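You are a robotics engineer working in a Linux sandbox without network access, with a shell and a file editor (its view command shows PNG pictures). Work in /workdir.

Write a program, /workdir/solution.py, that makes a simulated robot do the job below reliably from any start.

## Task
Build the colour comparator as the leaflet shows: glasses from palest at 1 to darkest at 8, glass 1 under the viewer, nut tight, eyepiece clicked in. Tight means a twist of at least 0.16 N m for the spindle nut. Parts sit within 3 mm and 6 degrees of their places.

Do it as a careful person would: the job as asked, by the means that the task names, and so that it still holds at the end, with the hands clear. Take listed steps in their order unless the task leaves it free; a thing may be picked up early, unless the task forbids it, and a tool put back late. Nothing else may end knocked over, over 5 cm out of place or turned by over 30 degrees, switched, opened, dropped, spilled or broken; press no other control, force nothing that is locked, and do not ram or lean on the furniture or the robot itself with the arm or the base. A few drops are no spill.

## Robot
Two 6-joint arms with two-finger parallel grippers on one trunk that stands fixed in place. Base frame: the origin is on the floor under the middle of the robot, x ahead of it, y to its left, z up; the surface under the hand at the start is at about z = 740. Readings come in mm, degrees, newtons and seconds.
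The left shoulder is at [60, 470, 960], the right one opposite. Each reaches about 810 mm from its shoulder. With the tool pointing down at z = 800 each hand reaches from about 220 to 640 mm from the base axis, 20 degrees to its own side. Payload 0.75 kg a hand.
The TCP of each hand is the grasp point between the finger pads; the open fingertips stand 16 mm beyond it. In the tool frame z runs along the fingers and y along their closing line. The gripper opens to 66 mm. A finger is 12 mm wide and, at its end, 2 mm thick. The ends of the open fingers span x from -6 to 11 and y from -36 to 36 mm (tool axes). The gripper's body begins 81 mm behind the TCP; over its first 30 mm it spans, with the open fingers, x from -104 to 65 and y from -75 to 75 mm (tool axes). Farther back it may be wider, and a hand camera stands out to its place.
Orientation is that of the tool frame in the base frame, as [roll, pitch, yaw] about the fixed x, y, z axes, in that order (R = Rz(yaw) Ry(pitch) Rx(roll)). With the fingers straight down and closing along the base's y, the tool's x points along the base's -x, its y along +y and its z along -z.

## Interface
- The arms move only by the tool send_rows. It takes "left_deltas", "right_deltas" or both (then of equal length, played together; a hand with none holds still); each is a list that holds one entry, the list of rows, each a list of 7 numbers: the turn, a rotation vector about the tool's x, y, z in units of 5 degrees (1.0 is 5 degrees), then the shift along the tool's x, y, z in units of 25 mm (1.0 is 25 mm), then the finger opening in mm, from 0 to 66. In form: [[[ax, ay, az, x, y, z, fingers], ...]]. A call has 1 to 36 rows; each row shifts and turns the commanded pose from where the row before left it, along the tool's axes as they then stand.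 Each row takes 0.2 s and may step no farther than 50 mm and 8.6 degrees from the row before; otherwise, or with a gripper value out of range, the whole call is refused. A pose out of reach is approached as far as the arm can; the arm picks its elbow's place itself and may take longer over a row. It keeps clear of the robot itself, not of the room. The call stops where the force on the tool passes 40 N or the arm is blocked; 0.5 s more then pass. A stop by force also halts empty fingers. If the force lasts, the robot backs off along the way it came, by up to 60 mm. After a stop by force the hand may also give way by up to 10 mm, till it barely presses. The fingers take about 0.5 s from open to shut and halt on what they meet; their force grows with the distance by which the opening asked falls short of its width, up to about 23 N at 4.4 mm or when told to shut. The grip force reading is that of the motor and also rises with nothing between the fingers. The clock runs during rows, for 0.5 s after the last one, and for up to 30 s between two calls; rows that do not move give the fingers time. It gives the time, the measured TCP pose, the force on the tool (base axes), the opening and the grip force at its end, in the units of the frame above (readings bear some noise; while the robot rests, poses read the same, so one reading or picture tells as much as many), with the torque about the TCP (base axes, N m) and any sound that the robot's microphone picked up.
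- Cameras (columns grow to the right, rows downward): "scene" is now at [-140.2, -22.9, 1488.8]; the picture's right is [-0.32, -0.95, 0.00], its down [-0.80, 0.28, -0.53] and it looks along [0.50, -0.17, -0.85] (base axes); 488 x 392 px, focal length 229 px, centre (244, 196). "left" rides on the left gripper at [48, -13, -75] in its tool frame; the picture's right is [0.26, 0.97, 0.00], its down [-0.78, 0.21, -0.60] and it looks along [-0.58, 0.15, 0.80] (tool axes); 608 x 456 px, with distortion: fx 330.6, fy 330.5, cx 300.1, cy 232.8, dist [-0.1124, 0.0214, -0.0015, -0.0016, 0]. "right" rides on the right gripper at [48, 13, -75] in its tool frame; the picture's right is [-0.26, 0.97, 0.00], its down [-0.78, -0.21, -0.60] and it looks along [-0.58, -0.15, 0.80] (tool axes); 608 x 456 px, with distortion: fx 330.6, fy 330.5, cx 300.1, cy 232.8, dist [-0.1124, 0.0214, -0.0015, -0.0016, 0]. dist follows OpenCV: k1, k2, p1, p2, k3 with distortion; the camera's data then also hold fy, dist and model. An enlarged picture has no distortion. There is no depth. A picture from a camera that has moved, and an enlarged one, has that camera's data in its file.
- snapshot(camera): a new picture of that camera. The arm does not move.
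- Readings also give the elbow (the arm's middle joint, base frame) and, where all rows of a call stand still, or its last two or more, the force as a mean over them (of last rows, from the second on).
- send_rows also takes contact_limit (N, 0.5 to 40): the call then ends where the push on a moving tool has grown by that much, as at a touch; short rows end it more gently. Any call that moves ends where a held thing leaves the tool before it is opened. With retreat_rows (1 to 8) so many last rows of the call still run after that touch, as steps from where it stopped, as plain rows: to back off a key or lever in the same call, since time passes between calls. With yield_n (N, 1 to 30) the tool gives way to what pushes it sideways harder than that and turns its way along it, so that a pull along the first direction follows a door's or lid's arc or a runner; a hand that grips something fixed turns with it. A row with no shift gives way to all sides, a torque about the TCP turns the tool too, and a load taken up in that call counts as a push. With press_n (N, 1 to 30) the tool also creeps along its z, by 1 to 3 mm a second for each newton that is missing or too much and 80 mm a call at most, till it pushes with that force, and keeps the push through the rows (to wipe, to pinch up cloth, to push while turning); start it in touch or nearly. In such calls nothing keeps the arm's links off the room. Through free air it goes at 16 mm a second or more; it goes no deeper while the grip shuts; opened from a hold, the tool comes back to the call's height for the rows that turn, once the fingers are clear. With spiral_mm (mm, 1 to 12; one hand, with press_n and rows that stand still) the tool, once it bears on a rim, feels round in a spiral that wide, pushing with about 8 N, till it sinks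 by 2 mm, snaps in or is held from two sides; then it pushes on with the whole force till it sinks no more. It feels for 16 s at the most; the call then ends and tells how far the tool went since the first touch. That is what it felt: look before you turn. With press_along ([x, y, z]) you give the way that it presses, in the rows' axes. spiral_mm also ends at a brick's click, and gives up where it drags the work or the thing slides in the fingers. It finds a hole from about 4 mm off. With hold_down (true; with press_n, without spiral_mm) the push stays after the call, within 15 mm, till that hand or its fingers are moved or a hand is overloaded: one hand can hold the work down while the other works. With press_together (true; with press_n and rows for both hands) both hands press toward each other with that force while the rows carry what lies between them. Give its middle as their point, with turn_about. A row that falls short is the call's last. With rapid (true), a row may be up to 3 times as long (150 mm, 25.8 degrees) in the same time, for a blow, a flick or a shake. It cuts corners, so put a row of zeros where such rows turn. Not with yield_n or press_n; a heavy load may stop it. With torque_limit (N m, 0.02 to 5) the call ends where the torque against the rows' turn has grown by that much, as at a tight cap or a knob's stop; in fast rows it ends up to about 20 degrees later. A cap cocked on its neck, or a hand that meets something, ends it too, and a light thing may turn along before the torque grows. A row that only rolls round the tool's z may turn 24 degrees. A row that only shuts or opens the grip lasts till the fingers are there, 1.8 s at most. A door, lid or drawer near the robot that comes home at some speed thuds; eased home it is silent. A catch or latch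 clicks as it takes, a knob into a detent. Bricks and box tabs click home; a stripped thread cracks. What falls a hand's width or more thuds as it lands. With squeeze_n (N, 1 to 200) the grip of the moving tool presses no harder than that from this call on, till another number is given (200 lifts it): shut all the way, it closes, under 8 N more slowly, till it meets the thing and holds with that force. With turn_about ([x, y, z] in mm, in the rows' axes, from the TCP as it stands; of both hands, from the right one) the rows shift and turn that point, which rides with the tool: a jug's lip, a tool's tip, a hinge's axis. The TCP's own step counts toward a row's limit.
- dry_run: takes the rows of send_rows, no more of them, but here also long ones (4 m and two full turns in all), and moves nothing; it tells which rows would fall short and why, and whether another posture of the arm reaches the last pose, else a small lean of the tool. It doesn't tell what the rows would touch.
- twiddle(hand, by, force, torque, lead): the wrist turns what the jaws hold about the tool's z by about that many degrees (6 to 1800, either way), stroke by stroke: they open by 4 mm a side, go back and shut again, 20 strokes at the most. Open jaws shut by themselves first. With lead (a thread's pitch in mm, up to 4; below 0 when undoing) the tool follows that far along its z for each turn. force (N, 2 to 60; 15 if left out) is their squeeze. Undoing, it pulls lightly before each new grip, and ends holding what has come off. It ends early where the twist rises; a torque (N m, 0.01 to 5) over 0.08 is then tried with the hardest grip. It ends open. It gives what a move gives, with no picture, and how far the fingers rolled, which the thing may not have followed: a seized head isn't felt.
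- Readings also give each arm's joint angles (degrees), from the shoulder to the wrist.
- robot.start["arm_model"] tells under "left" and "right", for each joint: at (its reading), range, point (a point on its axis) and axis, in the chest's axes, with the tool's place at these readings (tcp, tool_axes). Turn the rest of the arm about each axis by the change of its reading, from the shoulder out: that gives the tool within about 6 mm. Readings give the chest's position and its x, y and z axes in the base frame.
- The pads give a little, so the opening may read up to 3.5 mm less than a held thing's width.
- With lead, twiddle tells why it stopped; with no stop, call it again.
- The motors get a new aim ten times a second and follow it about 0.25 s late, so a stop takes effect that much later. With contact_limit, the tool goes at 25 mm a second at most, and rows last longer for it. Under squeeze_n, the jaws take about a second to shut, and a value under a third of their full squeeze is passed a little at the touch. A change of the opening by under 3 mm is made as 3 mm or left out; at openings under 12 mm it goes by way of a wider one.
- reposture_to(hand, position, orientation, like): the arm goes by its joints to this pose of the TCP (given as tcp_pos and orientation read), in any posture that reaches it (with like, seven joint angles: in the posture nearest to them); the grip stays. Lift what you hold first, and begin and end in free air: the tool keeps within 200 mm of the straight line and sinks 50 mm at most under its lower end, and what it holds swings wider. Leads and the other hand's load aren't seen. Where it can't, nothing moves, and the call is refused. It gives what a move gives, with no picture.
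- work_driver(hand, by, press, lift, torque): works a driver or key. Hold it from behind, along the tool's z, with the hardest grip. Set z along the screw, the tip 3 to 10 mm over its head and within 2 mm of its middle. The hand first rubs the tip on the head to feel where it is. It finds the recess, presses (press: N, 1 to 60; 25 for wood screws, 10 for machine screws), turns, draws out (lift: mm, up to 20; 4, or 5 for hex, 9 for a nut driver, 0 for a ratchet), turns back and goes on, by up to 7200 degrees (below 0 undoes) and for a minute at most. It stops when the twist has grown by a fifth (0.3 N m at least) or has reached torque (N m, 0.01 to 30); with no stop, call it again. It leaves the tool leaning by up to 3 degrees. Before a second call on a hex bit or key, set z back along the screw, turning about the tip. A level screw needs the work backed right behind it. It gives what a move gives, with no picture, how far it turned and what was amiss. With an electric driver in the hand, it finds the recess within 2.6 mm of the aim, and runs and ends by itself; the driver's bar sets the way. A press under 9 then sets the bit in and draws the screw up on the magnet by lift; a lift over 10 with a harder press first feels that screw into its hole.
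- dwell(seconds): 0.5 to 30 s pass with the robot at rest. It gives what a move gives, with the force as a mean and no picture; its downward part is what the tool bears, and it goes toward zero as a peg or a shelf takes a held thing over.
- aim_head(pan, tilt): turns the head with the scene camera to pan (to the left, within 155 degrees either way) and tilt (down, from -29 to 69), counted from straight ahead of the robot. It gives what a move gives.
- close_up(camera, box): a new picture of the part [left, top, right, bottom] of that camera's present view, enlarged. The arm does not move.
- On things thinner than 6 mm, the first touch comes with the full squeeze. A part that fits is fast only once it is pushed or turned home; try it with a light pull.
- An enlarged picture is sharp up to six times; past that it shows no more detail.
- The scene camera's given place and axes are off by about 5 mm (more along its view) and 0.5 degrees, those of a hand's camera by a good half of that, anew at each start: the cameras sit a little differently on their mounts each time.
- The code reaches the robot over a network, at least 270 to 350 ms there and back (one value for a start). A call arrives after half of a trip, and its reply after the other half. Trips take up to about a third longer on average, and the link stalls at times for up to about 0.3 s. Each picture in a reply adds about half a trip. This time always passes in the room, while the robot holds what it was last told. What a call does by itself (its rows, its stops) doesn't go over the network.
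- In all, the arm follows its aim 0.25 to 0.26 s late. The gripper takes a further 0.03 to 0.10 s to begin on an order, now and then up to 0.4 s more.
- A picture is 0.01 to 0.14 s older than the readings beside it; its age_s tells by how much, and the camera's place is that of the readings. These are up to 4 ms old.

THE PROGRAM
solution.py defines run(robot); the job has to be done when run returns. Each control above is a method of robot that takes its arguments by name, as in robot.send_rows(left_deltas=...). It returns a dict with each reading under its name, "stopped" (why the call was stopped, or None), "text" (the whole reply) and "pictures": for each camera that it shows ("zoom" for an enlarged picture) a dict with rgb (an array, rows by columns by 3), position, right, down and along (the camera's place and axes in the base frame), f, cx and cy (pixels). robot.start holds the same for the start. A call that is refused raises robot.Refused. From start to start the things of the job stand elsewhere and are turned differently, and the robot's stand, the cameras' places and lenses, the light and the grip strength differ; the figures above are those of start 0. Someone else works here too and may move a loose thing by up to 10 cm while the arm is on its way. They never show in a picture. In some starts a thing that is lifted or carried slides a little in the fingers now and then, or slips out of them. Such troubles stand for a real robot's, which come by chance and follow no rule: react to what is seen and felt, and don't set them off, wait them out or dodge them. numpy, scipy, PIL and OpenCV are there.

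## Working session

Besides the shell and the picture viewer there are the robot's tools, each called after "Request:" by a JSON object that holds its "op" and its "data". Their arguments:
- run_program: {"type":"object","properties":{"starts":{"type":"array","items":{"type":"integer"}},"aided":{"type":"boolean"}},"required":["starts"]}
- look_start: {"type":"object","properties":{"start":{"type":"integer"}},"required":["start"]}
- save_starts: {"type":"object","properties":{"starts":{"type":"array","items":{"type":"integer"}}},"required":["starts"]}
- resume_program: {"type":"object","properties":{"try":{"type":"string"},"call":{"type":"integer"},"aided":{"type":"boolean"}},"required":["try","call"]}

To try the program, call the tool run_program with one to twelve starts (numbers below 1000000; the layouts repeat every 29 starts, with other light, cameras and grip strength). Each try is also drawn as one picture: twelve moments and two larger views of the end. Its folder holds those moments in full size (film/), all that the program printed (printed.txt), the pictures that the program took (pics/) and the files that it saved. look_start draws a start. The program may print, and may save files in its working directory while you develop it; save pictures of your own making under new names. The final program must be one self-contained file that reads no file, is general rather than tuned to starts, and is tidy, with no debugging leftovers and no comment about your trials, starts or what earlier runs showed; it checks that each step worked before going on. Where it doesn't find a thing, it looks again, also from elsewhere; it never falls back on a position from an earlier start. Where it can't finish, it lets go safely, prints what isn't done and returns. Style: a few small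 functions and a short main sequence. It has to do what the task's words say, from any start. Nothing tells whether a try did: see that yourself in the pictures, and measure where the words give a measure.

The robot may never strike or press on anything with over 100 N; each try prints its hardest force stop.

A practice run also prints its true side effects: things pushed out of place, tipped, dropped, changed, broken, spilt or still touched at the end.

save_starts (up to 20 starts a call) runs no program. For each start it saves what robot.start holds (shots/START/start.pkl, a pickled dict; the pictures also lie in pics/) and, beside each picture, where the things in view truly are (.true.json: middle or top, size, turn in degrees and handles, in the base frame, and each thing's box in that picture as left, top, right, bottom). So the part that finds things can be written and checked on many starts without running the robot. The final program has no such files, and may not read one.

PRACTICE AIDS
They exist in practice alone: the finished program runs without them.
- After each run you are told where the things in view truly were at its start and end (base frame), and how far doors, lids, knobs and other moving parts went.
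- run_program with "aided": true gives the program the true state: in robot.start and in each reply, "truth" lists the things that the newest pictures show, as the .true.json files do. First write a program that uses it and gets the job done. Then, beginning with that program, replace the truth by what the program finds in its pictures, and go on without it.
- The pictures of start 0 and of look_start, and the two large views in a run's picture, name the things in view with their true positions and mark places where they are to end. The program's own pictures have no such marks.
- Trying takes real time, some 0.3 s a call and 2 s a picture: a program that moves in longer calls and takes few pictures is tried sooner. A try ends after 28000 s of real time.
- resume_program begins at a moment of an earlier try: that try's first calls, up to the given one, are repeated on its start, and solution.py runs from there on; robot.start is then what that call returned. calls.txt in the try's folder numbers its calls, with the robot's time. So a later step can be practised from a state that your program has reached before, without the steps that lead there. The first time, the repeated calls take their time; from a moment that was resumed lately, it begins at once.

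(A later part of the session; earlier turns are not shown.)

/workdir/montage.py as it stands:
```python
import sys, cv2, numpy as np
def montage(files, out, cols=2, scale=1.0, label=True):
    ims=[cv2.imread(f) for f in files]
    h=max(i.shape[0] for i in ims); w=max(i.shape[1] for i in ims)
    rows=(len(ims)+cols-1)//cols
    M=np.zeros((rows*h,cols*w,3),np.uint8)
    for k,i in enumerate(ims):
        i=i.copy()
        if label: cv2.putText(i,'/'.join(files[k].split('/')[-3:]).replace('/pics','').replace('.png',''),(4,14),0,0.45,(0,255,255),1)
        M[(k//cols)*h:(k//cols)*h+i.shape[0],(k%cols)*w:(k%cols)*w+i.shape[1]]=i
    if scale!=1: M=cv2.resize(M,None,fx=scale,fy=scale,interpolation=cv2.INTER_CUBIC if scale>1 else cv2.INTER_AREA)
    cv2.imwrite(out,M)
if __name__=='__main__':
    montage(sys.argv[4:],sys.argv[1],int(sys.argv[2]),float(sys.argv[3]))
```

```bash
cd /workdir && cat src/70_job.py dev2.py vis.py show.sh
```

```text
# ---------------------------------------------------------------- the job

class Job:
    """The parts, the two workers and the steps of the leaflet."""

    def __init__(self, robot):
        self.robot, self.parts = robot, make_parts()
        self.base, self.wheel = self.parts["base"], self.parts["wheel"]
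        self.workers = [Worker(robot, side, self.parts) for side in ("right", "left")]
        self.head_error, self.glance, self.stale, self.setbacks = np.eye(4), None, True, 0

    def attempt(self, step, *arguments):
        """Does a step, and after trouble again from a safe state; tells whether it was done."""
        for again in range(6):
            try:
                for worker in self.workers * (again > 0):
                    worker.withdraw()
                step(*arguments)
                return True
            except Trouble as trouble:
                print(f"Trouble: {trouble}.")
                log("TROUBLE", trouble)
                self.stale, self.setbacks = True, self.setbacks + 1
        return False

    def park(self, but=None):
        for worker in self.workers:
            if worker is not but:
                worker.park()
        return but

    def scene(self, picture):
        return View(picture, self.head_error @ camera_pose(picture))

    def get_bearings(self):
        """Finds the base, and by it the errors of both arms and of the head's camera."""
        self.park()
        self.robot.aim_head(pan=(0, 8, -8)[self.setbacks % 3], tilt=50)
        view = self.scene(overview(self.robot))
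        self.base.pose = Survey(view, []).find(self.base)
        if self.base.pose is None:
            raise Trouble("the base is not to be seen")
        seen = view.fit(self.base.shape, self.base.pose, variances(10, 10, 10, 0.4, 0.4, 1))[0]
        workers = sorted(self.workers, key=lambda worker: norm(worker.arm.shoulder - seen[:3, 3]))
        for worker, doubt in zip(workers, (8, 2)):
            self.park(worker).calibrate(variances(doubt, doubt, 1, 0.3, 0.3, doubt / 4), np.roll(VANTAGES, self.setbacks, 0))
        self.head_error = self.base.pose @ inverse(seen)

    def refresh(self):
        """Surveys the table anew if there was trouble, or if a glance shows that something is no longer in its place."""
        self.park()
        loose = [part for part in self.parts.values() if part.anchor and not part.mounted]
        before, self.glance = self.glance, self.scene(self.robot.snapshot(camera="scene")["pictures"]["scene"])
        if self.stale or disturbed(before, self.glance, loose):
            survey = Survey(self.scene(overview(self.robot)), [])
            found = survey.find(self.base)
            if found is not None and norm((found - self.base.pose)[:2, 3]) > 6:
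                self.base.pose = found @ at(yaw=180 * (found[:3, 0] @ self.base.pose[:3, 0] < 0))
            survey.rule_out(bodies_of(self.parts, *loose))
            for part in survey.place(loose):
                self.seek(part)
            self.stale = False

    def seek(self, part):
        """Looks for a part with the hands' cameras, first where it was last."""
        spots = [np.array([x, y, TABLE]) for y in range(-500, 501, 200) for x in (330, 540)]
        if part.pose is not None:
            part.level()
            spots = sorted([part.pose[:3, 3], *spots], key=lambda spot: norm(spot - part.pose[:3, 3]))
        for spot in spots:
            worker = self.park(self.workers[int(spot[1] > 0)])
            worker.face(spot, *VANTAGES[self.setbacks % 3])
            view = worker.eye.view(spot + [[-400, -400, 0], [400, 400, 0], [400, -400, 0], [-400, 400, 0]])
            fingers = [(solid, worker.arm.hand) for solid in finger_solids(worker.arm.width)]
            if not Survey(view, bodies_of(self.parts, part) + fingers).place([part]):
                return
        if part.pose is None:
            raise Trouble(f"the {part.name} is not to be seen")

    def carry(self, room, ends):
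        """Picks the part up; gives the worker that holds it, or None if the part had to be put down on the way."""
        grasp, hand, stop = route(room, self.workers, ends)
        room.part.tries[grasp] += 1
        self.park(grasp.worker).pick(room.part, hand)
        if stop is None:
            return grasp.worker
        grasp.worker.set_down(room, [stop, *room.free_places()])

    def choose(self, part, options):
        """The worker and the hand's pose for the cheapest of these grasps; the other worker makes room."""
        grasp = min(options, key=lambda grasp: options[grasp][0], default=None)
        if grasp is None:
            raise Trouble(f"neither hand can get at the {part.name}")
        part.tries[grasp] += 1
        return self.park(grasp.worker), options[grasp][1]

    def place_base(self):
        """Pulls the base by its spindle to where the arms can work on it, after clearing its way."""
        base = self.base
        for _ in range(9):
            self.refresh()
            shift, obstacles = best_tow(self.parts, self.workers)
            if obstacles:
                lane = [(Solid(1.6 * base.shape.solids[0].corners), T) for T in towed(base, shift)]
                self.carry(Room(obstacles[0], bodies_of(self.parts, obstacles[0]), lane), {})
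            elif shift.any():
                worker, hand = self.choose(base, Room(base, bodies_of(self.parts)).options(base.pose, grasps_of(base, self.workers), 5))
                worker.close_on(base, hand)
                base.pose, self.stale = towed(base, shift)[-1], True
                worker.arm.move(at(*(shift + 12 * unit(shift))) @ worker.arm.hand, stride=12, rest=2, gain=0)
                worker.let_go()
            else:
                return

    def bring(self, part):
        """Brings a part on to its seat, by way of other places if no one grasp will do; gives the worker, still gripping."""
        self.refresh()
        for _ in range(4):
            room = Room(part, bodies_of(self.parts, part))
            ends = room.options(part.anchor.pose @ part.seat, grasps_of(part, self.workers, seating=True), 5)
            if not ends:
                raise Trouble(f"neither hand can get at the seat of the {part.name}")
            worker = self.carry(room, ends)
            if worker:
                worker.insert(room)
                return worker
        raise Trouble(f"the {part.name} gets no nearer to its seat")

    def mount(self, part):
        worker = self.bring(part)
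        if part.name == "nut":
            worker.arm.roll_to(STROKE, torque_limit=0.2)
        worker.let_go()
        worker.check_seat(part)

    def upright(self, part, roll):
        """The costs and the hands' poses for gripping the part from straight above, with the last joint at that angle."""
        found, above = {}, part.pose @ grasp_of(part, 0)
        for worker in self.workers:
            hand = above @ at(yaw=roll - backward(worker.arm.shoulder, above)[5])
            if np.isfinite(cost := effort(worker.arm, hand, headroom(part))):
                found[Grasp(worker, 0, 0)] = cost, hand
        return found

    def turn_wheel(self, empty):
        """Turns the wheel by its hub till cup 1, which has the green tab, is over the filter."""
        wheel = self.wheel
        worker = min(self.workers, key=lambda worker: norm(worker.arm.shoulder - wheel.pose[:3, 3]))
        for k in range(5):
            self.park(worker).face(wheel.pose[:3, 3], 0, 10, (0, 60, -60)[(k + self.setbacks) % 3])
            worker.check_seat(wheel)
            if empty:
                cup = tabbed_cup(worker.screened(worker.view(wheel), wheel), wheel.pose)
                if cup is None:
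                    continue
                wheel.place = wheel.place @ at(yaw=-45 * cup)
            turn = yaw_of(wheel.place)
            if abs(turn) < 1.5:
                return
            worker, hand = self.choose(wheel, self.upright(wheel, -turn / 2))
            worker.close_on(wheel, hand)
            turn, wheel.place = yaw_of(wheel.place), wheel.seat
            worker.arm.roll_to(worker.arm.aim[5] + turn)
            worker.let_go()
        raise Trouble("the wheel does not come to cup 1")

    def tighten(self):
        """Screws the nut down stroke by stroke, and then tight."""
        nut = self.parts["nut"]
        self.refresh()
        worker, hand = self.choose(nut, self.upright(nut, -STROKE))
        worker.close_on(nut, hand, self.base)
        arm = worker.arm
        for _ in range(14):
            if (not arm.roll_to(STROKE, torque_limit=0.1) or arm.twist > 0.2) and cinch(arm):
                break
            nut.place = at(z=max(-1, NUT_DOWN - nut.place[2, 3])) @ nut.place
            arm.grip(37)
            arm.roll_to(-STROKE)
            goal = self.upright(nut, -STROKE)[Grasp(worker, 0, 0)][1]
            miss = gap(goal, arm.hand)
            log("  stroke", miss[:3], arm.force)
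            if norm(miss[:2]) > 2.5 or miss[2] > 3:
                arm.move(at(z=12) @ goal, stride=15)
            arm.lower(goal, [7, 3, 0.5])
            arm.grip(0)
            if not worker.holds(nut):
                raise Trouble("the fingers have not shut on the nut")
        else:
            raise Trouble("the nut does not come tight")
        worker.let_go()
        nut.place = nut.seat = at(-40, 0, NUT_DOWN)
        worker.check_seat(nut)

    def click(self):
        """Presses on the eyepiece's rim with the fingertips till it is heard to snap home."""
        eyepiece = self.parts["eyepiece"]
        if any("snap" in worker.arm.heard for worker in self.workers):
            return
        room, grasps = Room(eyepiece, bodies_of(self.parts, eyepiece)), grasps_of(eyepiece, self.workers)
        top = at(z=eyepiece.height - eyepiece.grip) @ eyepiece.pose
        worker, hand = self.choose(eyepiece, room.options(top, [grasp for grasp in grasps if abs(grasp.lean) <= 36]))
        arm, grasp, arm.opening = worker.arm, inverse(eyepiece.pose) @ hand, 22
        worker.hover(eyepiece.anchor, lambda: at(z=26) @ eyepiece.pose @ grasp)
        worker.close_in(eyepiece.pose @ grasp, [16, 9, 4], 2)
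        arm.lower(eyepiece.pose @ grasp, [1, -1])
        for newtons in (8, 15, 21, 26, 30):
            if "snap" not in arm.heard:
                arm.bear(newtons)
                log("  press", newtons, arm.force, gap(arm.hand, eyepiece.pose @ grasp)[:3], arm.heard)
        worker.let_go()
        worker.check_seat(eyepiece)
        if "snap" not in arm.heard:
            raise Trouble("the eyepiece has not clicked")


STROKE, NUT_DOWN = 135, 80


def cinch(arm):
    """Twists on in small steps and lets up again; tells whether the twist got well beyond what is asked."""
    twists = []
    while len(twists) < 9 and min(twists[-2:], default=0) < 0.27:
        arm.roll_to(arm.aim[5] + 2.5)
        twists.append(arm.twist)
    log("  cinch", np.round(twists, 2))
    arm.roll_to(arm.joints[5])
    return np.mean(sorted(twists)[-2:]) > 0.23


def run(robot):
    job = Job(robot)
    steps = [("finding the base", job.get_bearings), ("placing the base", job.place_base)]
    after = {"wheel": ("finding cup 1", job.turn_wheel, True), "black": ("glass 1 under the viewer", job.turn_wheel, False),
             "nut": ("nut tight", job.tighten), "eyepiece": ("eyepiece clicked in", job.click)}
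    for name, part in list(job.parts.items())[1:]:
        steps.append((name + " glass" * (name in GLASSES), job.mount, part))
        if name in after:
            steps.append(after[name])
    while steps and job.attempt(*steps[0][1:]):
        steps.pop(0)
    for worker in job.workers:
        job.attempt(worker.withdraw)
    print("Not done: " + ", ".join(step[0] for step in steps) if steps else "The colour comparator is built.")
"""dev harness: call counting, checkpoints, logging"""
import sys; sys.path.insert(0,'/workdir')
from vis import *
import json,time
LIMIT=dict(seconds=600,calls=400)
class Watchdog(BaseException): pass
class Rec:
    def __init__(s,robot,n=0):
        s._r=robot; s.start=robot.start; s.Refused=robot.Refused; s.n=n; s.calls=[]; s.last=robot.start; s.t0=time.time()
    def __getattr__(s,n):
        if n.startswith('__'): raise AttributeError(n)
        def f(**k):
            if time.time()-s.t0>LIMIT['seconds'] or len(s.calls)>LIMIT['calls']: raise Watchdog('out of time')
            r=getattr(s._r,n)(**k); s.n+=1
            s.calls.append(dict(n=s.n,name=n,args=k,reply={a:b for a,b in r.items() if a!='pictures'}))
            if 'clock' in r: s.last=r
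            if r.get('heard'): log('   [%d] HEARD'%s.n,r['heard'])
            if r.get('stopped'): log('   [%d] %s STOPPED: %s'%(s.n,n,r['stopped']))
            return r
        return f
class _P(pickle.Pickler):
    def persistent_id(s,o): return 'robot' if isinstance(o,Rec) else None
def save_state(rec,obj,name):
    with open(f'state_{name}.pkl','wb') as f: _P(f).dump((rec.n,obj))
    pickle.dump(rec.calls,open('calls.pkl','wb'))
    log('CHECKPOINT',name,'call',rec.n)
def load_state(rec,path):
    class U(pickle.Unpickler):
        def persistent_load(s,p): return rec
    rec.n,obj=U(open(path,'rb')).load(); return obj
def truth_parts(start,parts):
    for f in glob.glob(f'/workdir/shots/{start}/pics/*.true.json'):
        for t in json.load(open(f))['things']:
            n=short(t['name'])
            if n: parts[n].pose=true_pose(t,parts[n])
def tr(reply,*names):
    for t in reply.get('truth',[]):
        if short(t['name']) in names: log('   truth',short(t['name']),t['centre'],'yaw',t['yaw'],'tilt',t['tilt'],t['foot_top_z'])
def dev(f):
    def run(robot):
        rec=Rec(robot); trace_fits(log=log)
        try: f(rec)
        except BaseException:
            import traceback; log(traceback.format_exc()); print('EXCEPTION',traceback.format_exc()[-300:])
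        pickle.dump(rec.calls,open('calls.pkl','wb'))
    return run
def from_old(robot,path):
    """a Job from a state pickled with the first classes"""
    W=load_state(robot,path); job=Job(robot); old=W['right'].parts
    for w in job.workers:
        o=W[w.arm.side]
        for k in ('opening','offsets','aim','way','joints','width'): setattr(w.arm,k,getattr(o.arm,k))
        for k in ('mount','given_mount','spread','joints','lens'): setattr(w.eye,k,getattr(o.eye,k))
    for n,p in job.parts.items(): p.pose=old[n].__dict__['pose']
    return job
def hook(robot,max_setbacks=4):
    """logs each step, saves a checkpoint after it, and stops after too many setbacks"""
    import vis
    attempt=Job.attempt
    def traced(self,step,*a):
        name=step.__name__+''.join('_'+str(getattr(x,'name',x)) for x in a)
        log('STEP',name,'clock',robot.last.get('clock'),'call',robot.n,'real %.0f cpu %.0f'%(time.time()-robot.t0,time.process_time()))
        def once(*b):
            if self.setbacks>max_setbacks and step.__name__!='withdraw': raise Watchdog('too many setbacks')
            return step(*b)
        ok=attempt(self,once,*a)
        tr(robot.last,*[x.name for x in a if isinstance(x,Part)],*{'turn_wheel':['wheel','base'],'tighten':['nut','wheel'],'click':['eyepiece'],'place_base':['base']}.get(step.__name__,[]))
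        if step.__name__=='get_bearings': log('  offsets',[w.arm.offsets for w in self.workers],'head',gap(self.head_error@self.base.pose,self.base.pose),self.base.pose[:3,3],yaw_of(self.base.pose))
        if step.__name__!='withdraw':
            g=self.glance; save_state(robot,self,name)
        return ok
    Job.attempt=traced
def resume(robot,path,after):
    """goes on with the steps that follow the step named after"""
    import vis
    job=load_state(robot,path); skip=[True]; traced=Job.attempt; init=Job.__init__
    def attempt(self,step,*a):
        name=step.__name__+''.join('_'+str(getattr(x,'name',x)) for x in a)
        if skip[0]:
            skip[0]=name!=after; return True
        return traced(self,step,*a)
    Job.attempt=attempt; job.setbacks=0
    vis.Job=lambda robot: job
    vis.run(robot)
"""dev: load the src parts into one namespace + drawing helpers"""
import glob,pickle,sys,os
_ns=globals()
for _f in sorted(glob.glob('/workdir/src/*.py')): exec(compile(open(_f).read(),_f,'exec'),_ns)
np.set_printoptions(precision=2,suppress=True,linewidth=170)
def undist(p):
    if 'dist' not in p: return p
    K=np.array([[p['f'],0,p['cx']-.5],[0,p['fy'],p['cy']-.5],[0,0,1]]); K2=K.copy(); K2[1,1]=p['f']
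    q=dict(p,rgb=cv2.undistort(p['rgb'],K,np.array(p['dist'],float),None,K2)); del q['dist']; return q
def overlay(view,items,img=None,scale=1,text=''):
    if img is None: img=cv2.resize(view.rgb[:,:,::-1],None,fx=scale,fy=scale,interpolation=cv2.INTER_CUBIC)
    for k,(shape,T) in enumerate(items):
        _,px,_=view.outline(shape,T)
        for u in px: cv2.circle(img,tuple(int(round(v)) for v in (u+.5)*scale-.5),1,[(0,255,0),(255,0,255),(0,255,255)][k%3],-1)
    if text: cv2.putText(img,text,(3,30),0,.5,(0,0,255),1)
    return img
def grid(ims,cols,fn='/workdir/tmp/m.png',scale=1):
    h=max(i.shape[0] for i in ims); w=max(i.shape[1] for i in ims); rows=(len(ims)+cols-1)//cols
    M=np.zeros((rows*h,cols*w,3),np.uint8)
    for k,i in enumerate(ims): M[(k//cols)*h:(k//cols)*h+i.shape[0],(k%cols)*w:(k%cols)*w+i.shape[1]]=i
    if scale!=1: M=cv2.resize(M,None,fx=scale,fy=scale,interpolation=cv2.INTER_AREA)
    cv2.imwrite(fn,M)
def readpose(r,h): return pose(Rotation.from_euler('xyz',r[h+'_orientation'],degrees=True).as_matrix(), r[h+'_tcp_pos'])
NAMES={'comparator base':'base','daylight filter':'filter','colour wheel':'wheel','wheel cover':'cover','sample cell':'cell','light shield':'shield','prism viewer':'viewer','spindle nut':'nut','eyepiece':'eyepiece'}
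def short(n): return NAMES.get(n, n.split()[0] if 'glass' in n else None)
def true_pose(t,part):
    if abs(t['tilt'])>45: return at(*t['centre'],t['yaw']+180)@pose(turn_by([0,t['tilt'],0]))@at(z=-part.height/2)
    return at(*t['centre'][:2],t['foot_top_z'][0],t['yaw'])
def trace_fits(folder='.',save=True,log=print):
    """logs every View.fit, saves an overlay and the data for replays"""
    orig=View.fit; n=[0]
    def fit(self,shape,expected,spread,*more,**named):
        import time; t=time.process_time(); T,share,I=orig(self,shape,expected,spread,*more,**named); n[0]+=1
        log('  fit%03d %-8s share %.2f n %d'%(n[0],getattr(shape,'name',''),share,len(self.outline(shape,T)[0])),'inn',gap(T,expected).round(1),'sd',np.sqrt(np.diag(spread)).round(1),'%.1fs'%(time.process_time()-t))
        if save:
            cv2.imwrite(f'{folder}/fit{n[0]:03d}.jpg',overlay(self,[(shape,T)],text='%d %.2f'%(n[0],share)))
            pickle.dump(dict(png=cv2.imencode('.png',self.rgb)[1],f=self.f,centre=self.centre,camera=self.camera,screens=[(s.corners,P) for s,P in self.screens],name=getattr(shape,'name',''),expected=expected,spread=spread,T=T,share=share),open(f'{folder}/fit{n[0]:03d}.pkl','wb'))
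        return T,share,I
    View.fit=fit
def load_fit(path):
    d=pickle.load(open(path,'rb'))
    d['view']=View(dict(rgb=cv2.imdecode(d['png'],1),f=d['f'],cx=d['centre'][0]+.5,cy=d['centre'][1]+.5),d['camera'],[(Solid(c),P) for c,P in d['screens']])
    return d
_mp=make_parts
def make_parts():
    P=_mp()
    for n,p in P.items(): p.shape.name=n
    return P

_out=[None]
def log(*a):
    if _out[0] is None: _out[0]=open('out.txt','w')
    print(*a,file=_out[0],flush=True)
#!/bin/sh
# brief log of a run
grep -v "^     lower\|^       \|^   find\|^  fit\|^CHECK" runs/$1/out.txt | cut -c1-170
```

```bash
cd /workdir && awk '/STEP mount_viewer/{f=1} f' runs/034_start2/out.txt | cut -c1-190 | grep -v "^       \|^   find" | head -120
```

```text
STEP mount_viewer clock 1190.1 call 663 real 1909 cpu 76
  glance []
  route viewer right (0, 0) cost 0.2 + 0.2 None
  fit109 viewer   share 0.90 n 151 inn [-1.5 -1.  -2.2 -0.   0.5  1.2] sd [5.1 4.2 1.6 0.4 0.5 3. ] 0.1s
     lower 33.0 [ 0.1  -1.27  0.9   0.19 -0.66 -0.24] [1.3 1.6 4.8]
     lower 23.0 [-0.08 -0.33  1.81  0.51 -0.37 -0.15] [-2.   1.9  4.8]
     lower 8 [-1.   -1.24  0.98 -0.11  0.22 -0.35] [-3.1 -1.9  5. ]
     lower 3 [-0.17  0.11  0.86  0.15  0.09  0.14] [-2.3  0.3  4.6]
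     lower 0.3 [-0.57 -0.1   0.79  0.18  0.18  0.14] [-3.7 -1.3  5.7]
  fit110 viewer   share 0.80 n 150 inn [-1.7  0.9  0.4 -0.2  0.1 -0.1] sd [1.2 0.6 1.  0.8 1.4 1.5] 0.6s
  fit111 base     share 1.00 n 21 inn [ 1.1  2.3  0.4  0.1 -0.1  0.1] sd [4.5 4.8 2.6 0.5 0.4 3. ] 0.3s
     lower 12 [ 1.33  0.31 -2.95  0.51 -0.38 -0.14] [10.8 14.4 -4. ]
     lower 8 [-0.36  1.3   0.56  0.8   0.03 -0.24] [-2.2 -3.  -0.1]
     lower 5 [-0.06  0.7   2.36  0.67 -0.02  0.16] [-2.8 -4.4  1.3]
     lower 2.5 [-0.88 -1.3   0.04 -0.2   0.24  0.26] [-6.7 -9.   0. ]
     lower 0.5 [ 0.22 -0.71  0.15 -0.14  0.11 -0.24] [ -6.9 -10.2   0.6]
     lower 3 [ 0.32 -0.01 -1.13 -0.33  0.19  0.05] [ -6.9 -10.7  -0.5]
     lower 0.5 [ 0.22 -0.21  0.37 -0.38  0.32 -0.05] [ -5.5 -10.5   0.7]
     lower -1.5 [ 0.32  0.09  1.17 -0.38  0.32  0.05] [-1.6 -3.8  3. ]
     lower 3 [ 0.52 -0.11  0.18 -0.38  0.32  0.15] [ 1.9 -0.3  4. ]
     lower 0.5 [ 0.22  0.08  1.68 -0.34  0.41  0.05] [ -6.3 -12.    3.2]
     lower -1.5 [ 0.42  0.38  3.59 -0.25  0.37  0.15] [ 3.7  1.3 12.7]
     lower -1.5 [ 0.63  0.39  3.68 -0.31  0.5   0.25] [ -9.2 -15.4   5.4]
     lower -1.5 [ 1.03  0.39  3.58 -0.35  0.4   0.45] [-0.1 -0.8 12.1]
TROUBLE the viewer does not go in
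  fit112 viewer   share 0.79 n 150 inn [ 0.3 -0.4 -0.3 -0.2  0.1 -0.2] sd [1.2 0.4 1.  0.6 1.5 1.5] 0.5s
  fit113 viewer   share 0.80 n 150 inn [ 0.3 -0.4 -0.3 -0.3  0.1 -0.2] sd [4.4 0.6 4.  1.  8.  3. ] 0.5s
     lower 12 [ 0.76 -0.48  0.8   0.14 -0.28 -0.21] [1.6 0.4 3.6]
     lower 5 [ 0.37  0.6   1.27  0.13 -0.29 -0.01] [ 0.8 -0.6  2.4]
     lower 1.5 [ 0.47  0.59  1.4   0.13 -0.29  0.08] [-0.2  0.2  3.7]
     lower 0 [ 0.37  0.78  1.12  0.23 -0.39  0.08] [1.7 0.5 4.6]
  route viewer right (-12, 0) cost 0.2 + 0.3 None
  fit114 viewer   share 0.94 n 166 inn [ 1.7  0.4 -0.5 -0.   0.1  0.9] sd [4.8 4.4 2.  0.5 0.5 3. ] 0.2s
     lower 33.0 [ 0.55  0.58 -0.28  0.28 -0.12 -0.09] [-7.6 -4.   4. ]
     lower 23.0 [0.07 0.76 0.19 0.27 0.07 0.01] [1.7 1.1 4.5]
     lower 8 [-0.01 -0.17  0.29  0.07  0.27  0.14] [-3.5 -0.3  3.7]
     lower 3 [ 0.6  -0.88 -0.46 -0.03  0.17  0.36] [-2.5 -1.2  3.5]
     lower 0.3 [-0.18 -0.49 -2.43  0.07  0.46 -0.06] [-9.8 -5.1  3.2]
  fit115 viewer   share 0.78 n 147 inn [-1.7  1.2  0.7 -0.2  0.  -0.1] sd [1.1 0.6 1.  0.8 1.4 1.5] 0.6s
  fit116 viewer   share 0.83 n 147 inn [-1.7  1.2  0.7 -0.3  0.  -0.1] sd [4.  1.7 4.  3.3 7.4 2.9] 0.6s
  fit117 base     share 1.00 n 21 inn [ 0.1  0.3  0.   0.  -0.   0. ] sd [4.3 4.5 1.8 0.5 0.4 3. ] 0.3s
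     lower 12 [-0.6   1.06 -0.29  0.48 -0.28  0.6 ] [0.5 1.5 3.1]
     lower 8 [ 0.27  0.15  0.42  0.41 -0.68  0.12] [0.5 0.5 1.5]
     lower 5 [ 0.36  0.44  1.23  0.49 -0.71  0.04] [-0.3 -1.1  2.7]
     lower 2.5 [-0.73  0.74  0.04  0.35 -0.32 -0.03] [0.9 0.1 2.8]
     lower 0.5 [-0.64 -0.56 -1.07 -0.23 -0.18 -0.06] [-6.8 -8.9 -0.6]
     lower 3 [-0.54 -0.86 -1.37 -0.54 -0.15 -0.13] [ -8.1 -12.6  -0.9]
     lower 0.5 [-0.24 -0.36  0.14 -0.45 -0.19 -0.1 ] [-0.2 -1.   1.7]
     lower -1.5 [ 0.45 -0.36  0.54 -0.53 -0.37 -0.11] [-2.2 -3.9  1.9]
     lower 0.5 [ 0.25  0.04  2.45 -0.53 -0.37 -0.01] [-2.  -3.9  8.5]
     lower -1.5 [ 0.55  0.34  4.15 -0.52 -0.38  0.39] [-1.9 -1.3  9.3]
     lower -1.5 [ 0.55  0.54  4.05 -0.6  -0.56  0.49] [ -7.8 -12.8   8.4]
     lower -1.5 [ 0.55  0.44  4.04 -0.82 -0.57  0.15] [ -7.  -14.8  10.4]
TROUBLE the viewer does not go in
  fit118 viewer   share 0.84 n 147 inn [-0.2 -0.1 -0.2 -0.1 -0.2 -0.1] sd [1.2 0.4 1.  0.7 1.5 1.5] 0.6s
     lower 12 [ 1.48  0.26  2.22  0.29 -0.19  0.  ] [0.9 0.3 3. ]
     lower 5 [-0.3  -0.05  1.26  0.19  0.41  0.02] [-2.6 -2.   3. ]
     lower 1.5 [-0.69  0.24  0.29  0.1   0.51 -0.06] [-4.8 -2.9  4.1]
     lower 0 [ 0.1  -0.36  0.9  -0.    0.31 -0.13] [-4.  -2.3  4.3]
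Traceback (most recent call last):
  File "/workdir/dev2.py", line 42, in run
    try: f(rec)
  File "solution.py", line 7, in run
    hook(robot,3); vis.run(robot)
  File "/workdir/src/70_job.py", line 242, in run
    while steps and job.attempt(*steps[0][1:]):
  File "/workdir/dev2.py", line 66, in traced
    ok=attempt(self,once,*a)
  File "/workdir/src/70_job.py", line 20, in attempt
    step(*arguments)
    ~~~~^^^^^^^^^^^^
  File "/workdir/dev2.py", line 64, in once
    if self.setbacks>max_setbacks and step.__name__!='withdraw': raise Watchdog('too many setbacks')
dev2.Watchdog: too many setbacks
```

```bash
cd /workdir && awk '/STEP mount_viewer/{f=1} /STEP mount_eyepiece/{f=0} f' runs/034_start1/out.txt | cut -c1-190 | grep -v "^       \|^   find" | head -50; echo; awk '/STEP mount_cell/{f=1} /STEP mount_viewer/{f=0} f' runs/034_start2/out.txt | cut -c1-190 | grep -v "^       \|^   find" | head -80; python montage.py tmp/m.png 2 1 runs/034_start2/fit110.jpg runs/034_start2/fit111.jpg runs/034_start2/fit115.jpg runs/034_start2/fit117.jpg
```

```text
STEP mount_viewer clock 1039.0 call 617 real 1697 cpu 65
  glance []
  route viewer right (24, 0) cost 2.1 + 0.6 None
  fit107 viewer   share 0.70 n 141 inn [-1.5 -0.3  0.4 -0.1  0.  -0.2] sd [4.9 5.1 2.3 0.6 0.5 3. ] 0.1s
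     lower 33.0 [-0.98 -0.19 -0.22  0.3   0.18  0.33] [1.7 2.8 4.9]
     lower 23.0 [-1.5  -1.1  -0.01 -0.05  0.33  0.09] [-0.7 -2.6  5.1]
     lower 8 [-2.51  0.64 -1.41  0.03  0.55  0.33] [-2.8 -3.4  5.1]
     lower 3 [ 0.18  0.68 -0.17  0.16 -0.36  0.17] [-2.7 -0.6  5. ]
     lower 0.3 [ 0.24  0.12 -0.59  0.03 -0.28  0.42] [-2.8 -1.1  4.7]
  fit108 viewer   share 0.70 n 175 inn [ 1.4  1.6 -0.3  0.2 -0.1  0.2] sd [0.6 1.2 1.  1.5 0.9 1.4] 0.5s
  fit109 viewer   share 0.69 n 175 inn [ 1.5  1.6 -0.3  0.2 -0.3  0.2] sd [1.5 4.3 4.  7.6 2.8 2.8] 0.5s
  fit110 base     share 1.00 n 15 inn [-0.2  0.3  0.1  0.  -0.  -0.2] sd [4.7 4.9 3.3 0.6 0.5 3. ] 0.2s
     lower 12 [ 0.85  0.09 -0.16 -0.04 -0.3   0.19] [15.1 20.8 -3. ]
     lower 8 [ 0.24 -0.75 -0.33  0.41 -0.15 -0.12] [14.5 19.2 -2.9]
     lower 5 [ 1.47  0.81  3.71  0.91 -0.58 -0.06] [0.1 0.8 2.2]
     lower 2.5 [ 0.07  0.14  0.88  0.43 -0.07  0.1 ] [-5.5 -6.8  0.3]
     lower 0.5 [-0.21 -0.77  0.57  0.36  0.05 -0.06] [4.1 6.1 3.4]
     lower 3 [-0.29 -0.77 -0.33  0.29  0.16  0.07] [0.4 1.7 2.8]
     lower 0.5 [ 0.64  0.09  1.48  0.59 -0.22  0.03] [1.7 2.6 3.7]
     lower -1.5 [ 0.86  0.08  2.29  0.69 -0.25  0.03] [5.7 6.2 8.1]
     lower 3 [-1.14 -1.19 -2.63  0.24  0.36  0.13] [-5.9 -7.8  0.4]
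     lower -1.5 [-0.51 -0.6   1.08  0.4   0.2   0.38] [ 0.6 -0.3  7.8]
  fit111 base     share 1.00 n 43 inn [ 0.1 -0.4  0.4  0.  -0.   0. ] sd [4.5 4.4 2.4 0.4 0.5 3. ] 0.3s
  fit112 viewer   share 0.80 n 143 inn [ 0.7  0.3 -1.2 -0.1 -0.   0.4] sd [1.5 1.5 3.  2.5 2.5 3. ] 0.5s
  seat viewer [ 0.54 -0.58 -1.17] tilt 0.1 yaw 0.4
   truth viewer [420.0, 43.0, 848.0] yaw 72.0 tilt 0 [835.0, 861.0]
CHECKPOINT mount_viewer call 647

STEP mount_cell clock 1099.7 call 602 real 1746 cpu 71
  glance []
  route cell right (0, 0) cost 0.0 + 0.0 None
  fit098 cell     share 0.83 n 177 inn [ 1.5  0.2 -1.6  0.1  0.2 -0. ] sd [4.2 4.2 1.9 0.8 0.8 3.1] 0.2s
     lower 33.5 [-0.66 -0.82 -1.31  0.18 -0.81 -0.12] [14.7 10.3 -2.6]
     lower 23.5 [-0.27 -0.13  3.92  0.26 -0.77  0.18] [-8.  -4.1  2.4]
     lower 8 [-1.21 -0.18  3.29 -0.18  0.02  0.17] [-7.8 -4.5  3.4]
     lower 3 [-0.13  0.6   0.93 -0.13 -0.07  0.17] [-5.6 -2.7  3. ]
     lower 0.3 [ 0.95 -0.51  0.04 -0.48 -0.26 -0.23] [-4.9 -3.1  3.4]
  fit099 cell     share 0.82 n 162 inn [-0.  -0.1 -1.4 -0.2  0.4  0. ] sd [1.9 1.  1.  0.8 1.4 1.5] 0.6s
  fit100 base     share 0.90 n 167 inn [0.2 0.6 0.7 0.2 0.2 0.1] sd [4.2 4.2 1.2 0.4 0.4 3. ] 0.3s
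     lower 12 [ 0.07 -0.15 -0.57  0.15 -0.24  0.09] [ 9.9 13.8 -3.1]
     lower 8 [-0.14 -0.16  2.14  0.18 -0.34  0.09] [0.8 1.8 3.6]
     lower 5 [-0.45 -0.58 -0.44 -0.15 -0.04  0.09] [-3.8 -5.9  3.1]
     lower 2.5 [-0.36 -0.49 -0.93 -0.28  0.02  0.09] [-6.5 -8.3  1.6]
     lower 0.5 [ 0.14 -0.4  -0.82 -0.19  0.05 -0.02] [-6.9 -7.4  2.4]
     lower 3 [ 1.25  1.1   2.09  0.2  -0.12 -0.02] [0.5 1.2 5.6]
     lower 0.5 [-0.07 -0.22  0.21 -0.26  0.24 -0.02] [-0.6 -0.8  1.5]
     lower -1.5 [-0.17 -0.13 -0.08 -0.24  0.46 -0.02] [-1.4 -1.7  3. ]
     lower 3 [ 0.23  0.06  0.03 -0.21  0.37 -0.02] [-0.9  0.9  2.3]
     lower 0.5 [ 0.22  0.15 -0.66 -0.24  0.46 -0.03] [-1.  -1.2  5.3]
     lower -1.5 [ 0.42  0.45  1.34 -0.21  0.36 -0.03] [-5.  -5.8  6. ]
  fit101 base     share 0.95 n 174 inn [ 0.  -0.1  0.4  0.2  0.3 -0. ] sd [4.1 4.2 1.2 0.4 0.4 3. ] 0.4s
  fit102 cell     share 0.79 n 149 inn [ 0.1 -0.1  0.1  0.   0.3  0. ] sd [1.5 1.5 3.  2.5 2.5 3. ] 0.6s
  seat cell [-0.11  0.02  0.14] tilt 0.3 yaw -165.0
   truth cell [356.0, -56.0, 800.0] yaw 139.0 tilt 0 [763.0, 838.0]
CHECKPOINT mount_cell call 632
STEP mount_shield clock 1143.6 call 632 real 1822 cpu 73
  glance []
  route shield right (0, 0) cost 0.0 + 2.0 None
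  fit103 shield   share 0.72 n 156 inn [-0.   0.3 -2.2 -0.   0.1 -0. ] sd [4.3 4.2 1.8 0.7 0.7 3.1] 0.1s
     lower 36.0 [ 0.68  0.36  1.38  1.01 -1.28 -0.07] [1.1 0.6 4.4]
     lower 26.0 [-1.54 -0.08 -0.35  0.47 -0.1  -0.08] [-5.5 -4.1  3.8]
     lower 8 [-0.08  0.36 -0.4   0.01  0.1  -0.18] [-3.8 -3.6  3.3]
     lower 3 [-0.7   0.34 -0.86 -0.27  0.18  0.12] [-4.4 -3.5  4.5]
     lower 0.3 [-0.01  0.34 -1.64 -0.45  0.3   0.22] [-6.1 -4.9  4. ]
  fit104 shield   share 0.70 n 150 inn [ 0.3  0.4 -0.3  0.2  0.   0. ] sd [1.5 1.2 1.  1.  1.2 1.5] 0.5s
  fit105 shield   share 0.57 n 146 inn [ 0.4  0.6 -1.8 -0.4  0.6 -0. ] sd [6.6 5.2 4.  5.  6.3 3. ] 0.6s
  fit106 base     share 0.92 n 157 inn [ 0.4  0.8  1.1  0.2  0.2 -0. ] sd [4.3 4.4 1.9 0.4 0.4 3. ] 0.3s
     lower 12 [ 1.02 -0.13  2.38  0.4  -0.7   0.17] [ 9.9 13.   0.7]
     lower 8 [ 0.38  0.41 -1.1   0.42 -0.56  0.06] [1.1 2.1 3.2]
     lower 5 [ 0.17 -0.21  0.21  0.42 -0.56 -0.05] [1.1 1.1 3.9]
     lower 2.5 [-0.24 -0.02  0.71  0.38 -0.34 -0.15] [0.1 0.4 3.8]
     lower 0.5 [-0.14  0.37  1.12  0.38 -0.34 -0.15] [1.1 1.7 5.1]
     lower 3 [-0.47 -0.46 -2.47 -0.14  0.02  0.25] [-3.9 -4.9  1.5]
     lower -1.5 [-0.37 -0.08  0.64 -0.02 -0.14 -0.05] [2.  1.7 4.4]
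     lower 3 [ 0.42 -0.06 -0.21  0.05 -0.1   0.1 ] [0.4 1.1 3.8]
     lower 0.5 [ 0.51  0.02  0.5   0.25 -0.2   0.09] [1.4 2.  4.4]
     lower -1.5 [ 0.21  0.22  1.7   0.19 -0.12 -0.01] [4.5 5.2 9.9]
  fit107 base     share 0.95 n 165 inn [-0.5 -0.1  0.3  0.1  0.2  0. ] sd [4.2 4.2 1.3 0.4 0.4 3. ] 0.3s
  fit108 shield   share 0.67 n 136 inn [ 1.1  0.9 -1.7 -0.4  1.   0. ] sd [1.5 1.5 3.  2.5 2.5 3. ] 0.4s
  seat shield [-0.64 -1.27 -1.72] tilt 1.1 yaw -150.0
   truth shield [356.0, -55.0, 810.0] yaw 138.0 tilt 0 [775.0, 845.0]
CHECKPOINT mount_shield call 663
```

View /workdir/tmp/m.png

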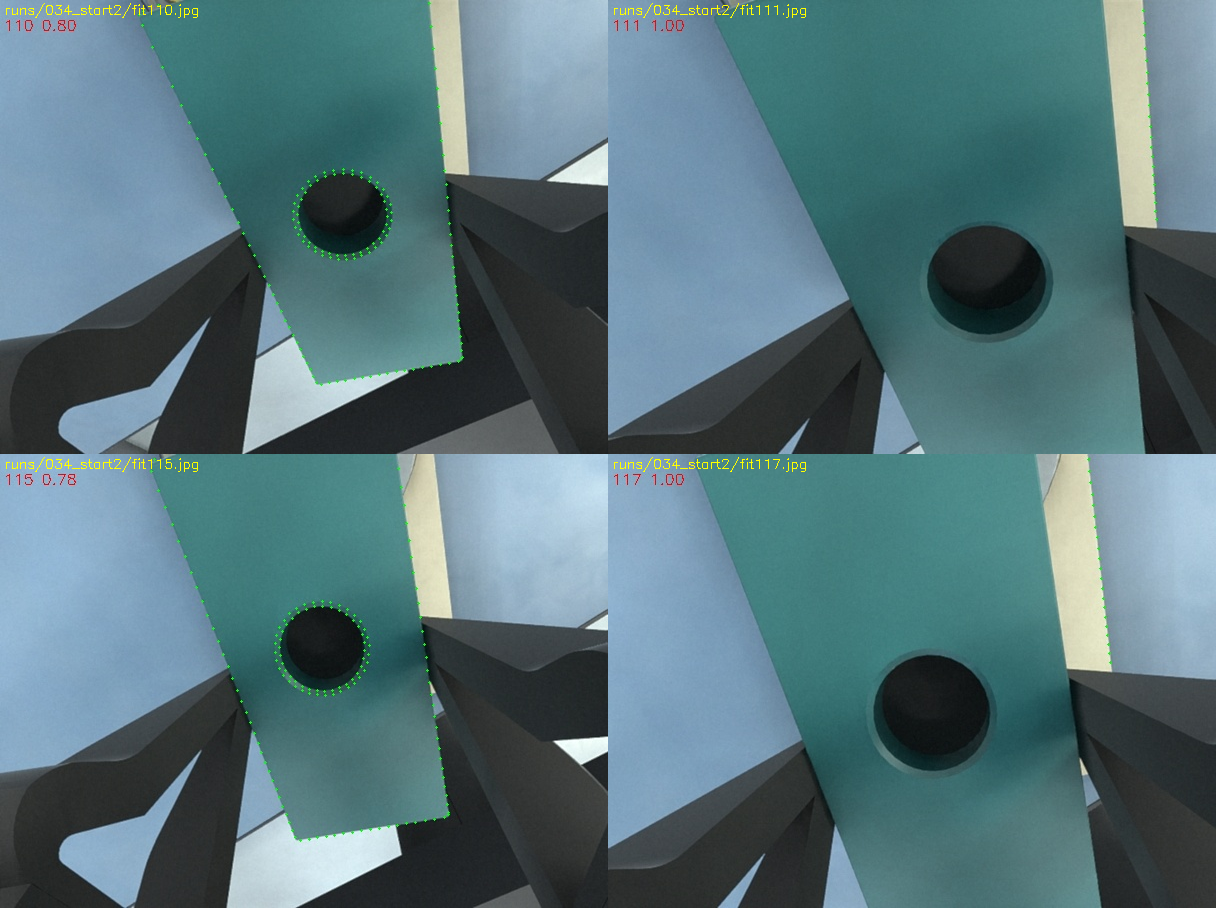

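```bash
cd /workdir && awk '/STEP mount_filter/{f=1} /STEP mount_wheel/{f=0} f' runs/034_start2/out.txt | cut -c1-190 | grep -v "^       \|^   find" | head -70; echo ------; awk '/STEP mount_black/{f=1} f' runs/034_start3/out.txt | cut -c1-190 | grep -v "^       \|^   find" | head -70
```

```text
STEP mount_filter clock 173.6 call 99 real 253 cpu 29
  glance []
  route filter right (0, 0) cost 0.0 + 0.0 None
  fit016 filter   share 0.95 n 111 inn [-1.8 -0.4 -0.2  0.   0.6 -0. ] sd [5.2 4.6 2.1 0.9 0.9 3.1] 0.0s
     lower 24.700000000000003 [-0.09  0.73 -0.33 -0.   -0.37  0.1 ] [1.8 0.6 4.8]
     lower 14.700000000000003 [-0.88  0.59 -0.19 -0.16 -0.11  0.09] [-0.9 -1.9  4.9]
     lower 8 [-0.06  1.54  0.31  0.06 -0.33 -0.02] [-0.9  1.2  4.8]
     lower 3 [-1.26  0.63 -0.32 -0.22 -0.03 -0.02] [-2.  -0.7  4.6]
     lower 0.3 [-1.17  0.42 -0.58 -0.36  0.    0.08] [-3.1 -1.7  4.4]
  fit017 filter   share 0.94 n 90 inn [ 0.3 -0.4  0.   0.   0.5 -0.1] sd [1.2 0.4 1.  0.6 1.5 1.5] 0.1s
  fit018 base     share 0.85 n 180 inn [0.7 0.9 1.7 0.3 0.4 0.4] sd [4.6 4.7 2.3 0.5 0.4 3. ] 0.4s
     lower 12 [-1.22  1.4   0.38  0.27 -0.14  0.11] [1.  2.4 4.3]
     lower 8 [ 0.55  0.08  0.08 -0.17 -0.61  0.21] [-0.8 -1.2  3.2]
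     lower 5 [ 0.84  0.46 -1.39 -0.17 -0.61  0.21] [ 0.3 -0.5  4. ]
     lower 2.5 [-0.06  0.05  0.12 -0.1  -0.4   0.01] [2.  2.2 4.2]
     lower 0.5 [-0.17 -0.35 -1.16 -0.23 -0.21 -0.1 ] [-1.1 -1.1  3.5]
     lower 0.5 [ 0.24  0.03  0.56 -0.12 -0.3  -0.1 ] [-0.4 -1.2  4.4]
     lower -1.5 [ 0.43  0.23  2.16 -0.11 -0.4  -0.1 ] [-3.3 -3.7  8.6]
  fit019 base     share 0.84 n 212 inn [-0.1 -0.2  0.4  0.2  0.4 -0. ] sd [4.4 4.4 1.3 0.4 0.4 3. ] 0.3s
  fit020 filter   share 0.71 n 99 inn [-2.5  0.2  5.1 -0.7 -6.2 -0. ] sd [1.5 1.5 3.  2.5 2.5 3. ] 0.3s
  seat filter [2.41 0.71 5.05] tilt 6.2 yaw 179.9
TROUBLE the filter does not sit right
  route filter right (-12, 0) cost 0.1 + 0.2 None
  fit021 filter   share 0.62 n 107 inn [ 0.3  0.6  1.  -0.3  0.2 -0.6] sd [4.3 4.3 1.6 0.8 0.8 3.1] 0.0s
     lower 24.700000000000003 [-0.28  0.66 -0.21  0.28 -0.27  0.25] [0.9 2.4 3. ]
     lower 14.700000000000003 [ 0.28 -0.01  1.23  0.4  -0.46  0.03] [0.8 1.9 4.4]
     lower 8 [ 0.07 -0.43  0.17  0.17 -0.19  0.04] [-4.4 -4.8  3.9]
     lower 3 [ 0.16 -0.35  0.09  0.07 -0.21  0.05] [-5.7 -6.2  3.8]
     lower 0.3 [ 0.45 -0.16 -0.2   0.07 -0.21 -0.05] [-6.2 -5.3  2.6]
  fit022 filter   share 0.49 n 82 inn [-1.   2.5 -2.1 -0.7 -0.2 -0.1] sd [0.4 1.2 1.  1.5 0.7 1.5] 0.1s
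  fit023 filter   share 0.99 n 81 inn [-0.8  2.6 -5.9 -6.2 -0.5  0.3] sd [0.8 4.1 4.  7.9 1.7 2.9] 0.1s
  fit024 base     share 0.84 n 182 inn [-0.9  1.7  0.1  0.1  0.4  0.1] sd [4.2 4.3 1.2 0.4 0.4 3. ] 0.4s
  fit025 filter   share 0.94 n 81 inn [-0.4  1.   0.4  0.1  0.1  0.1] sd [0.5 1.2 1.  1.5 0.6 1.5] 0.1s
  fit026 base     share 0.90 n 198 inn [-0.2 -0.5  0.2  0.1  0.3 -0. ] sd [4.2 4.2 1.1 0.4 0.4 3. ] 0.4s
     lower 12 [ 0.52  0.31  3.96  0.44 -0.61  0.4 ] [1.4 1.8 3.8]
     lower 8 [ 0.71  0.39  3.08  0.44 -0.61  0.1 ] [-1.2 -1.4  3.9]
     lower 5 [ 1.1   1.17  1.91  0.55 -0.7   0.1 ] [1.3 0.6 4.9]
     lower 2.5 [ 0.49  0.26  0.42  0.21 -0.44 -0.23] [-1.1 -1.8  2.6]
     lower 0.5 [-0.42 -0.25 -0.27  0.07 -0.06  0.23] [-1.3 -1.5  3.3]
     lower 3 [-0.23 -1.16 -1.45 -0.05  0.02  0.11] [-4.6 -5.5  2.9]
     lower 0.5 [ 0.17 -0.16 -0.54  0.16 -0.05 -0.18] [-3.3 -4.7  3.4]
     lower -1.5 [ 0.37 -0.27  0.77  0.16 -0.05 -0.18] [-2.2 -2.2  5.9]
  fit027 base     share 0.89 n 209 inn [-0.   0.  -0.2  0.2  0.3 -0. ] sd [4.2 4.2 1.1 0.4 0.4 3. ] 0.4s
  fit028 filter   share 0.74 n 88 inn [ 0.4  0.1 -0.1 -0.9  0.2  0. ] sd [1.5 1.5 3.  2.5 2.5 3. ] 0.2s
  seat filter [-0.36 -0.27 -0.05] tilt 1.0 yaw -90.0
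   truth filter [401.0, -72.0, 776.0] yaw 21.0 tilt 0 [770.0, 783.0]
CHECKPOINT mount_filter call 168
------
STEP mount_black clock 650.9 call 413 real 949 cpu 55
  glance []
  route black left (-24, 0) cost 0.5 + 1.4 None
  fit070 black    share 0.89 n 90 inn [ 0.  -1.  -0.3  0.4 -0.6  0. ] sd [4.3 4.2 2.  1.2 1.2 3.2] 0.1s
     lower 24.700000000000003 [ 0.59 -0.22  0.46 -0.04 -0.16  0.2 ] [ 1.4 -0.2  3.6]
     lower 14.700000000000003 [-0.54  0.59  0.    0.18  0.18  0.14] [-1.2 -0.7  3.9]
     lower 8 [-0.01  0.42  0.36 -0.05  0.06 -0.13] [-4.   1.8  4.4]
     lower 3 [ 0.34 -0.16  0.53 -0.33 -0.13 -0.01] [-1.9  0.7  4.6]
     lower 0.3 [ 1.09 -0.54  0.39 -0.54 -0.35  0.16] [ 0.8 -0.4  3.8]
  fit071 black    share 0.68 n 66 inn [-0.8  0.4  1.6  0.5 -0.1  0.1] sd [0.5 1.2 1.  1.5 0.9 1.4] 0.1s
  fit072 black    share 0.97 n 70 inn [-1.4  0.8 -1.5  2.6  0.2  0.9] sd [1.1 4.1 4.  7.8 2.4 2.8] 0.1s
  fit073 wheel    share 0.89 n 206 inn [-0.8  0.  -0.3 -0.1  0.2  0.1] sd [4.3 4.2 1.4 0.5 0.5 3. ] 0.2s
     lower 12 [-1.19  2.15 -2.67  0.25  0.2   0.18] [ 15.8 -15.4  -4.7]
     lower 8 [-0.17  0.34  0.87 -0.24 -0.16  0.12] [-13.7  12.9   2.5]
     lower 5 [-0.2  -0.13  2.2  -0.43 -0.11  0.14] [-5.7  6.2  3.5]
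     lower 2.5 [ 0.8  -0.98  0.41 -0.56 -0.28  0.05] [ 2.  -2.2  3.5]
     lower 0.5 [-1.05  0.82 -1.83 -0.01  0.23 -0.04] [-12.7  11.5   2.3]
     lower 3 [ 1.02 -0.56  1.53 -0.36 -0.34  0.07] [0.5 0.2 4. ]
     lower 0.5 [ 0.18 -1.08  2.86 -0.5  -0.12 -0.  ] [ 2.6 -2.4  4.2]
     lower -1.5 [-0.02 -0.19  1.73 -0.29 -0.09 -0.13] [-1.3  1.6  6.2]
  fit074 wheel    share 0.93 n 239 inn [-0.6  0.3 -0.6  0.1  0.1 -1.5] sd [4.3 4.2 1.2 0.4 0.5 3. ] 0.2s
  fit075 black    share 0.85 n 89 inn [ 1.6 -0.6  8.8 -0.5 -0.   0. ] sd [1.5 1.5 3.  2.5 2.5 3. ] 0.3s
  seat black [1.64 0.31 8.79] tilt 0.5 yaw -180.0
TROUBLE the black does not sit right
  route black right (12, 0) cost 0.3 + 0.2 None
  fit076 black    share 0.87 n 82 inn [-6.9  0.6 -9.1  0.1  0.8  0.2] sd [5.7 5.3 3.5 1.2 1.2 3.2] 0.1s
  fit077 black    share 0.76 n 101 inn [ 0.4  0.4 -1.9  0.5  0.4 -0.1] sd [4.8 4.7 2.2 1.2 1.2 3.2] 0.1s
     lower 24.700000000000003 [-0.23  0.55  0.98  0.67 -0.08 -0.2 ] [2.3 2.8 4. ]
     lower 14.700000000000003 [-0.12  0.66  0.87  0.74 -0.15  0.04] [3.5 2.9 3.5]
     lower 8 [-0.77 -1.07 -2.33  0.06  0.2   0.18] [ -8.  -10.3   2.3]
     lower 3 [-0.05 -0.94 -0.9  -0.16  0.    0.12] [ -9.  -11.6   2.7]
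     lower 0.3 [-0.17  0.48 -0.53  0.35  0.17 -0.26] [ -7.3 -10.7   2.7]
  fit078 black    share 0.82 n 74 inn [ 0.8 -0.5 -1.4  0.6  0.1 -0.2] sd [0.9 0.9 1.  1.1 1.2 1.5] 0.1s
  fit079 wheel    share 0.34 n 200 inn [ 4.   2.5  1.5 -0.2 -0.1 -1.3] sd [4.6 4.4 1.4 0.5 0.5 3. ] 0.1s
TROUBLE the wheel is not where it was
  fit080 black    share 0.82 n 76 inn [ 1.2 -0.4 -0.6  0.1 -0.   0.2] sd [0.7 1.1 1.  1.3 0.9 1.5] 0.1s
     lower 12 [-0.69 -0.16 -0.9  -0.22  0.11  0.53] [-1.9 -2.8  3.7]
     lower 5 [ 0.27  1.22  1.79  0.2  -0.15  0.45] [-2.5 -3.7  8.3]
     lower 1.5 [ 0.95  2.13  5.38  0.51 -0.24  0.17] [-5.5 -7.8 10.7]
     lower 0 [ 1.34  2.54  6.69  0.59 -0.3  -0.03] [-2.9 -4.7 16.8]
Traceback (most recent call last):
  File "/workdir/dev2.py", line 42, in run
    try: f(rec)
  File "solution.py", line 7, in run
    hook(robot,3); vis.run(robot)
  File "/workdir/src/70_job.py", line 242, in run
    while steps and job.attempt(*steps[0][1:]):
  File "/workdir/dev2.py", line 66, in traced
    ok=attempt(self,once,*a)
  File "/workdir/src/70_job.py", line 20, in attempt
    step(*arguments)
    ~~~~^^^^^^^^^^^^
  File "/workdir/dev2.py", line 64, in once
    if self.setbacks>max_setbacks and step.__name__!='withdraw': raise Watchdog('too many setbacks')
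dev2.Watchdog: too many setbacks
```

```bash
cd /workdir && python montage.py tmp/m.png 3 0.8 runs/034_start2/fit020.jpg runs/034_start2/fit028.jpg runs/034_start3/fit075.jpg runs/034_start3/fit076.jpg runs/034_start3/fit077.jpg runs/034_start3/fit078.jpg runs/034_start3/fit079.jpg runs/034_start3/fit072.jpg runs/034_start3/fit080.jpg
```

```text
(no output)
```

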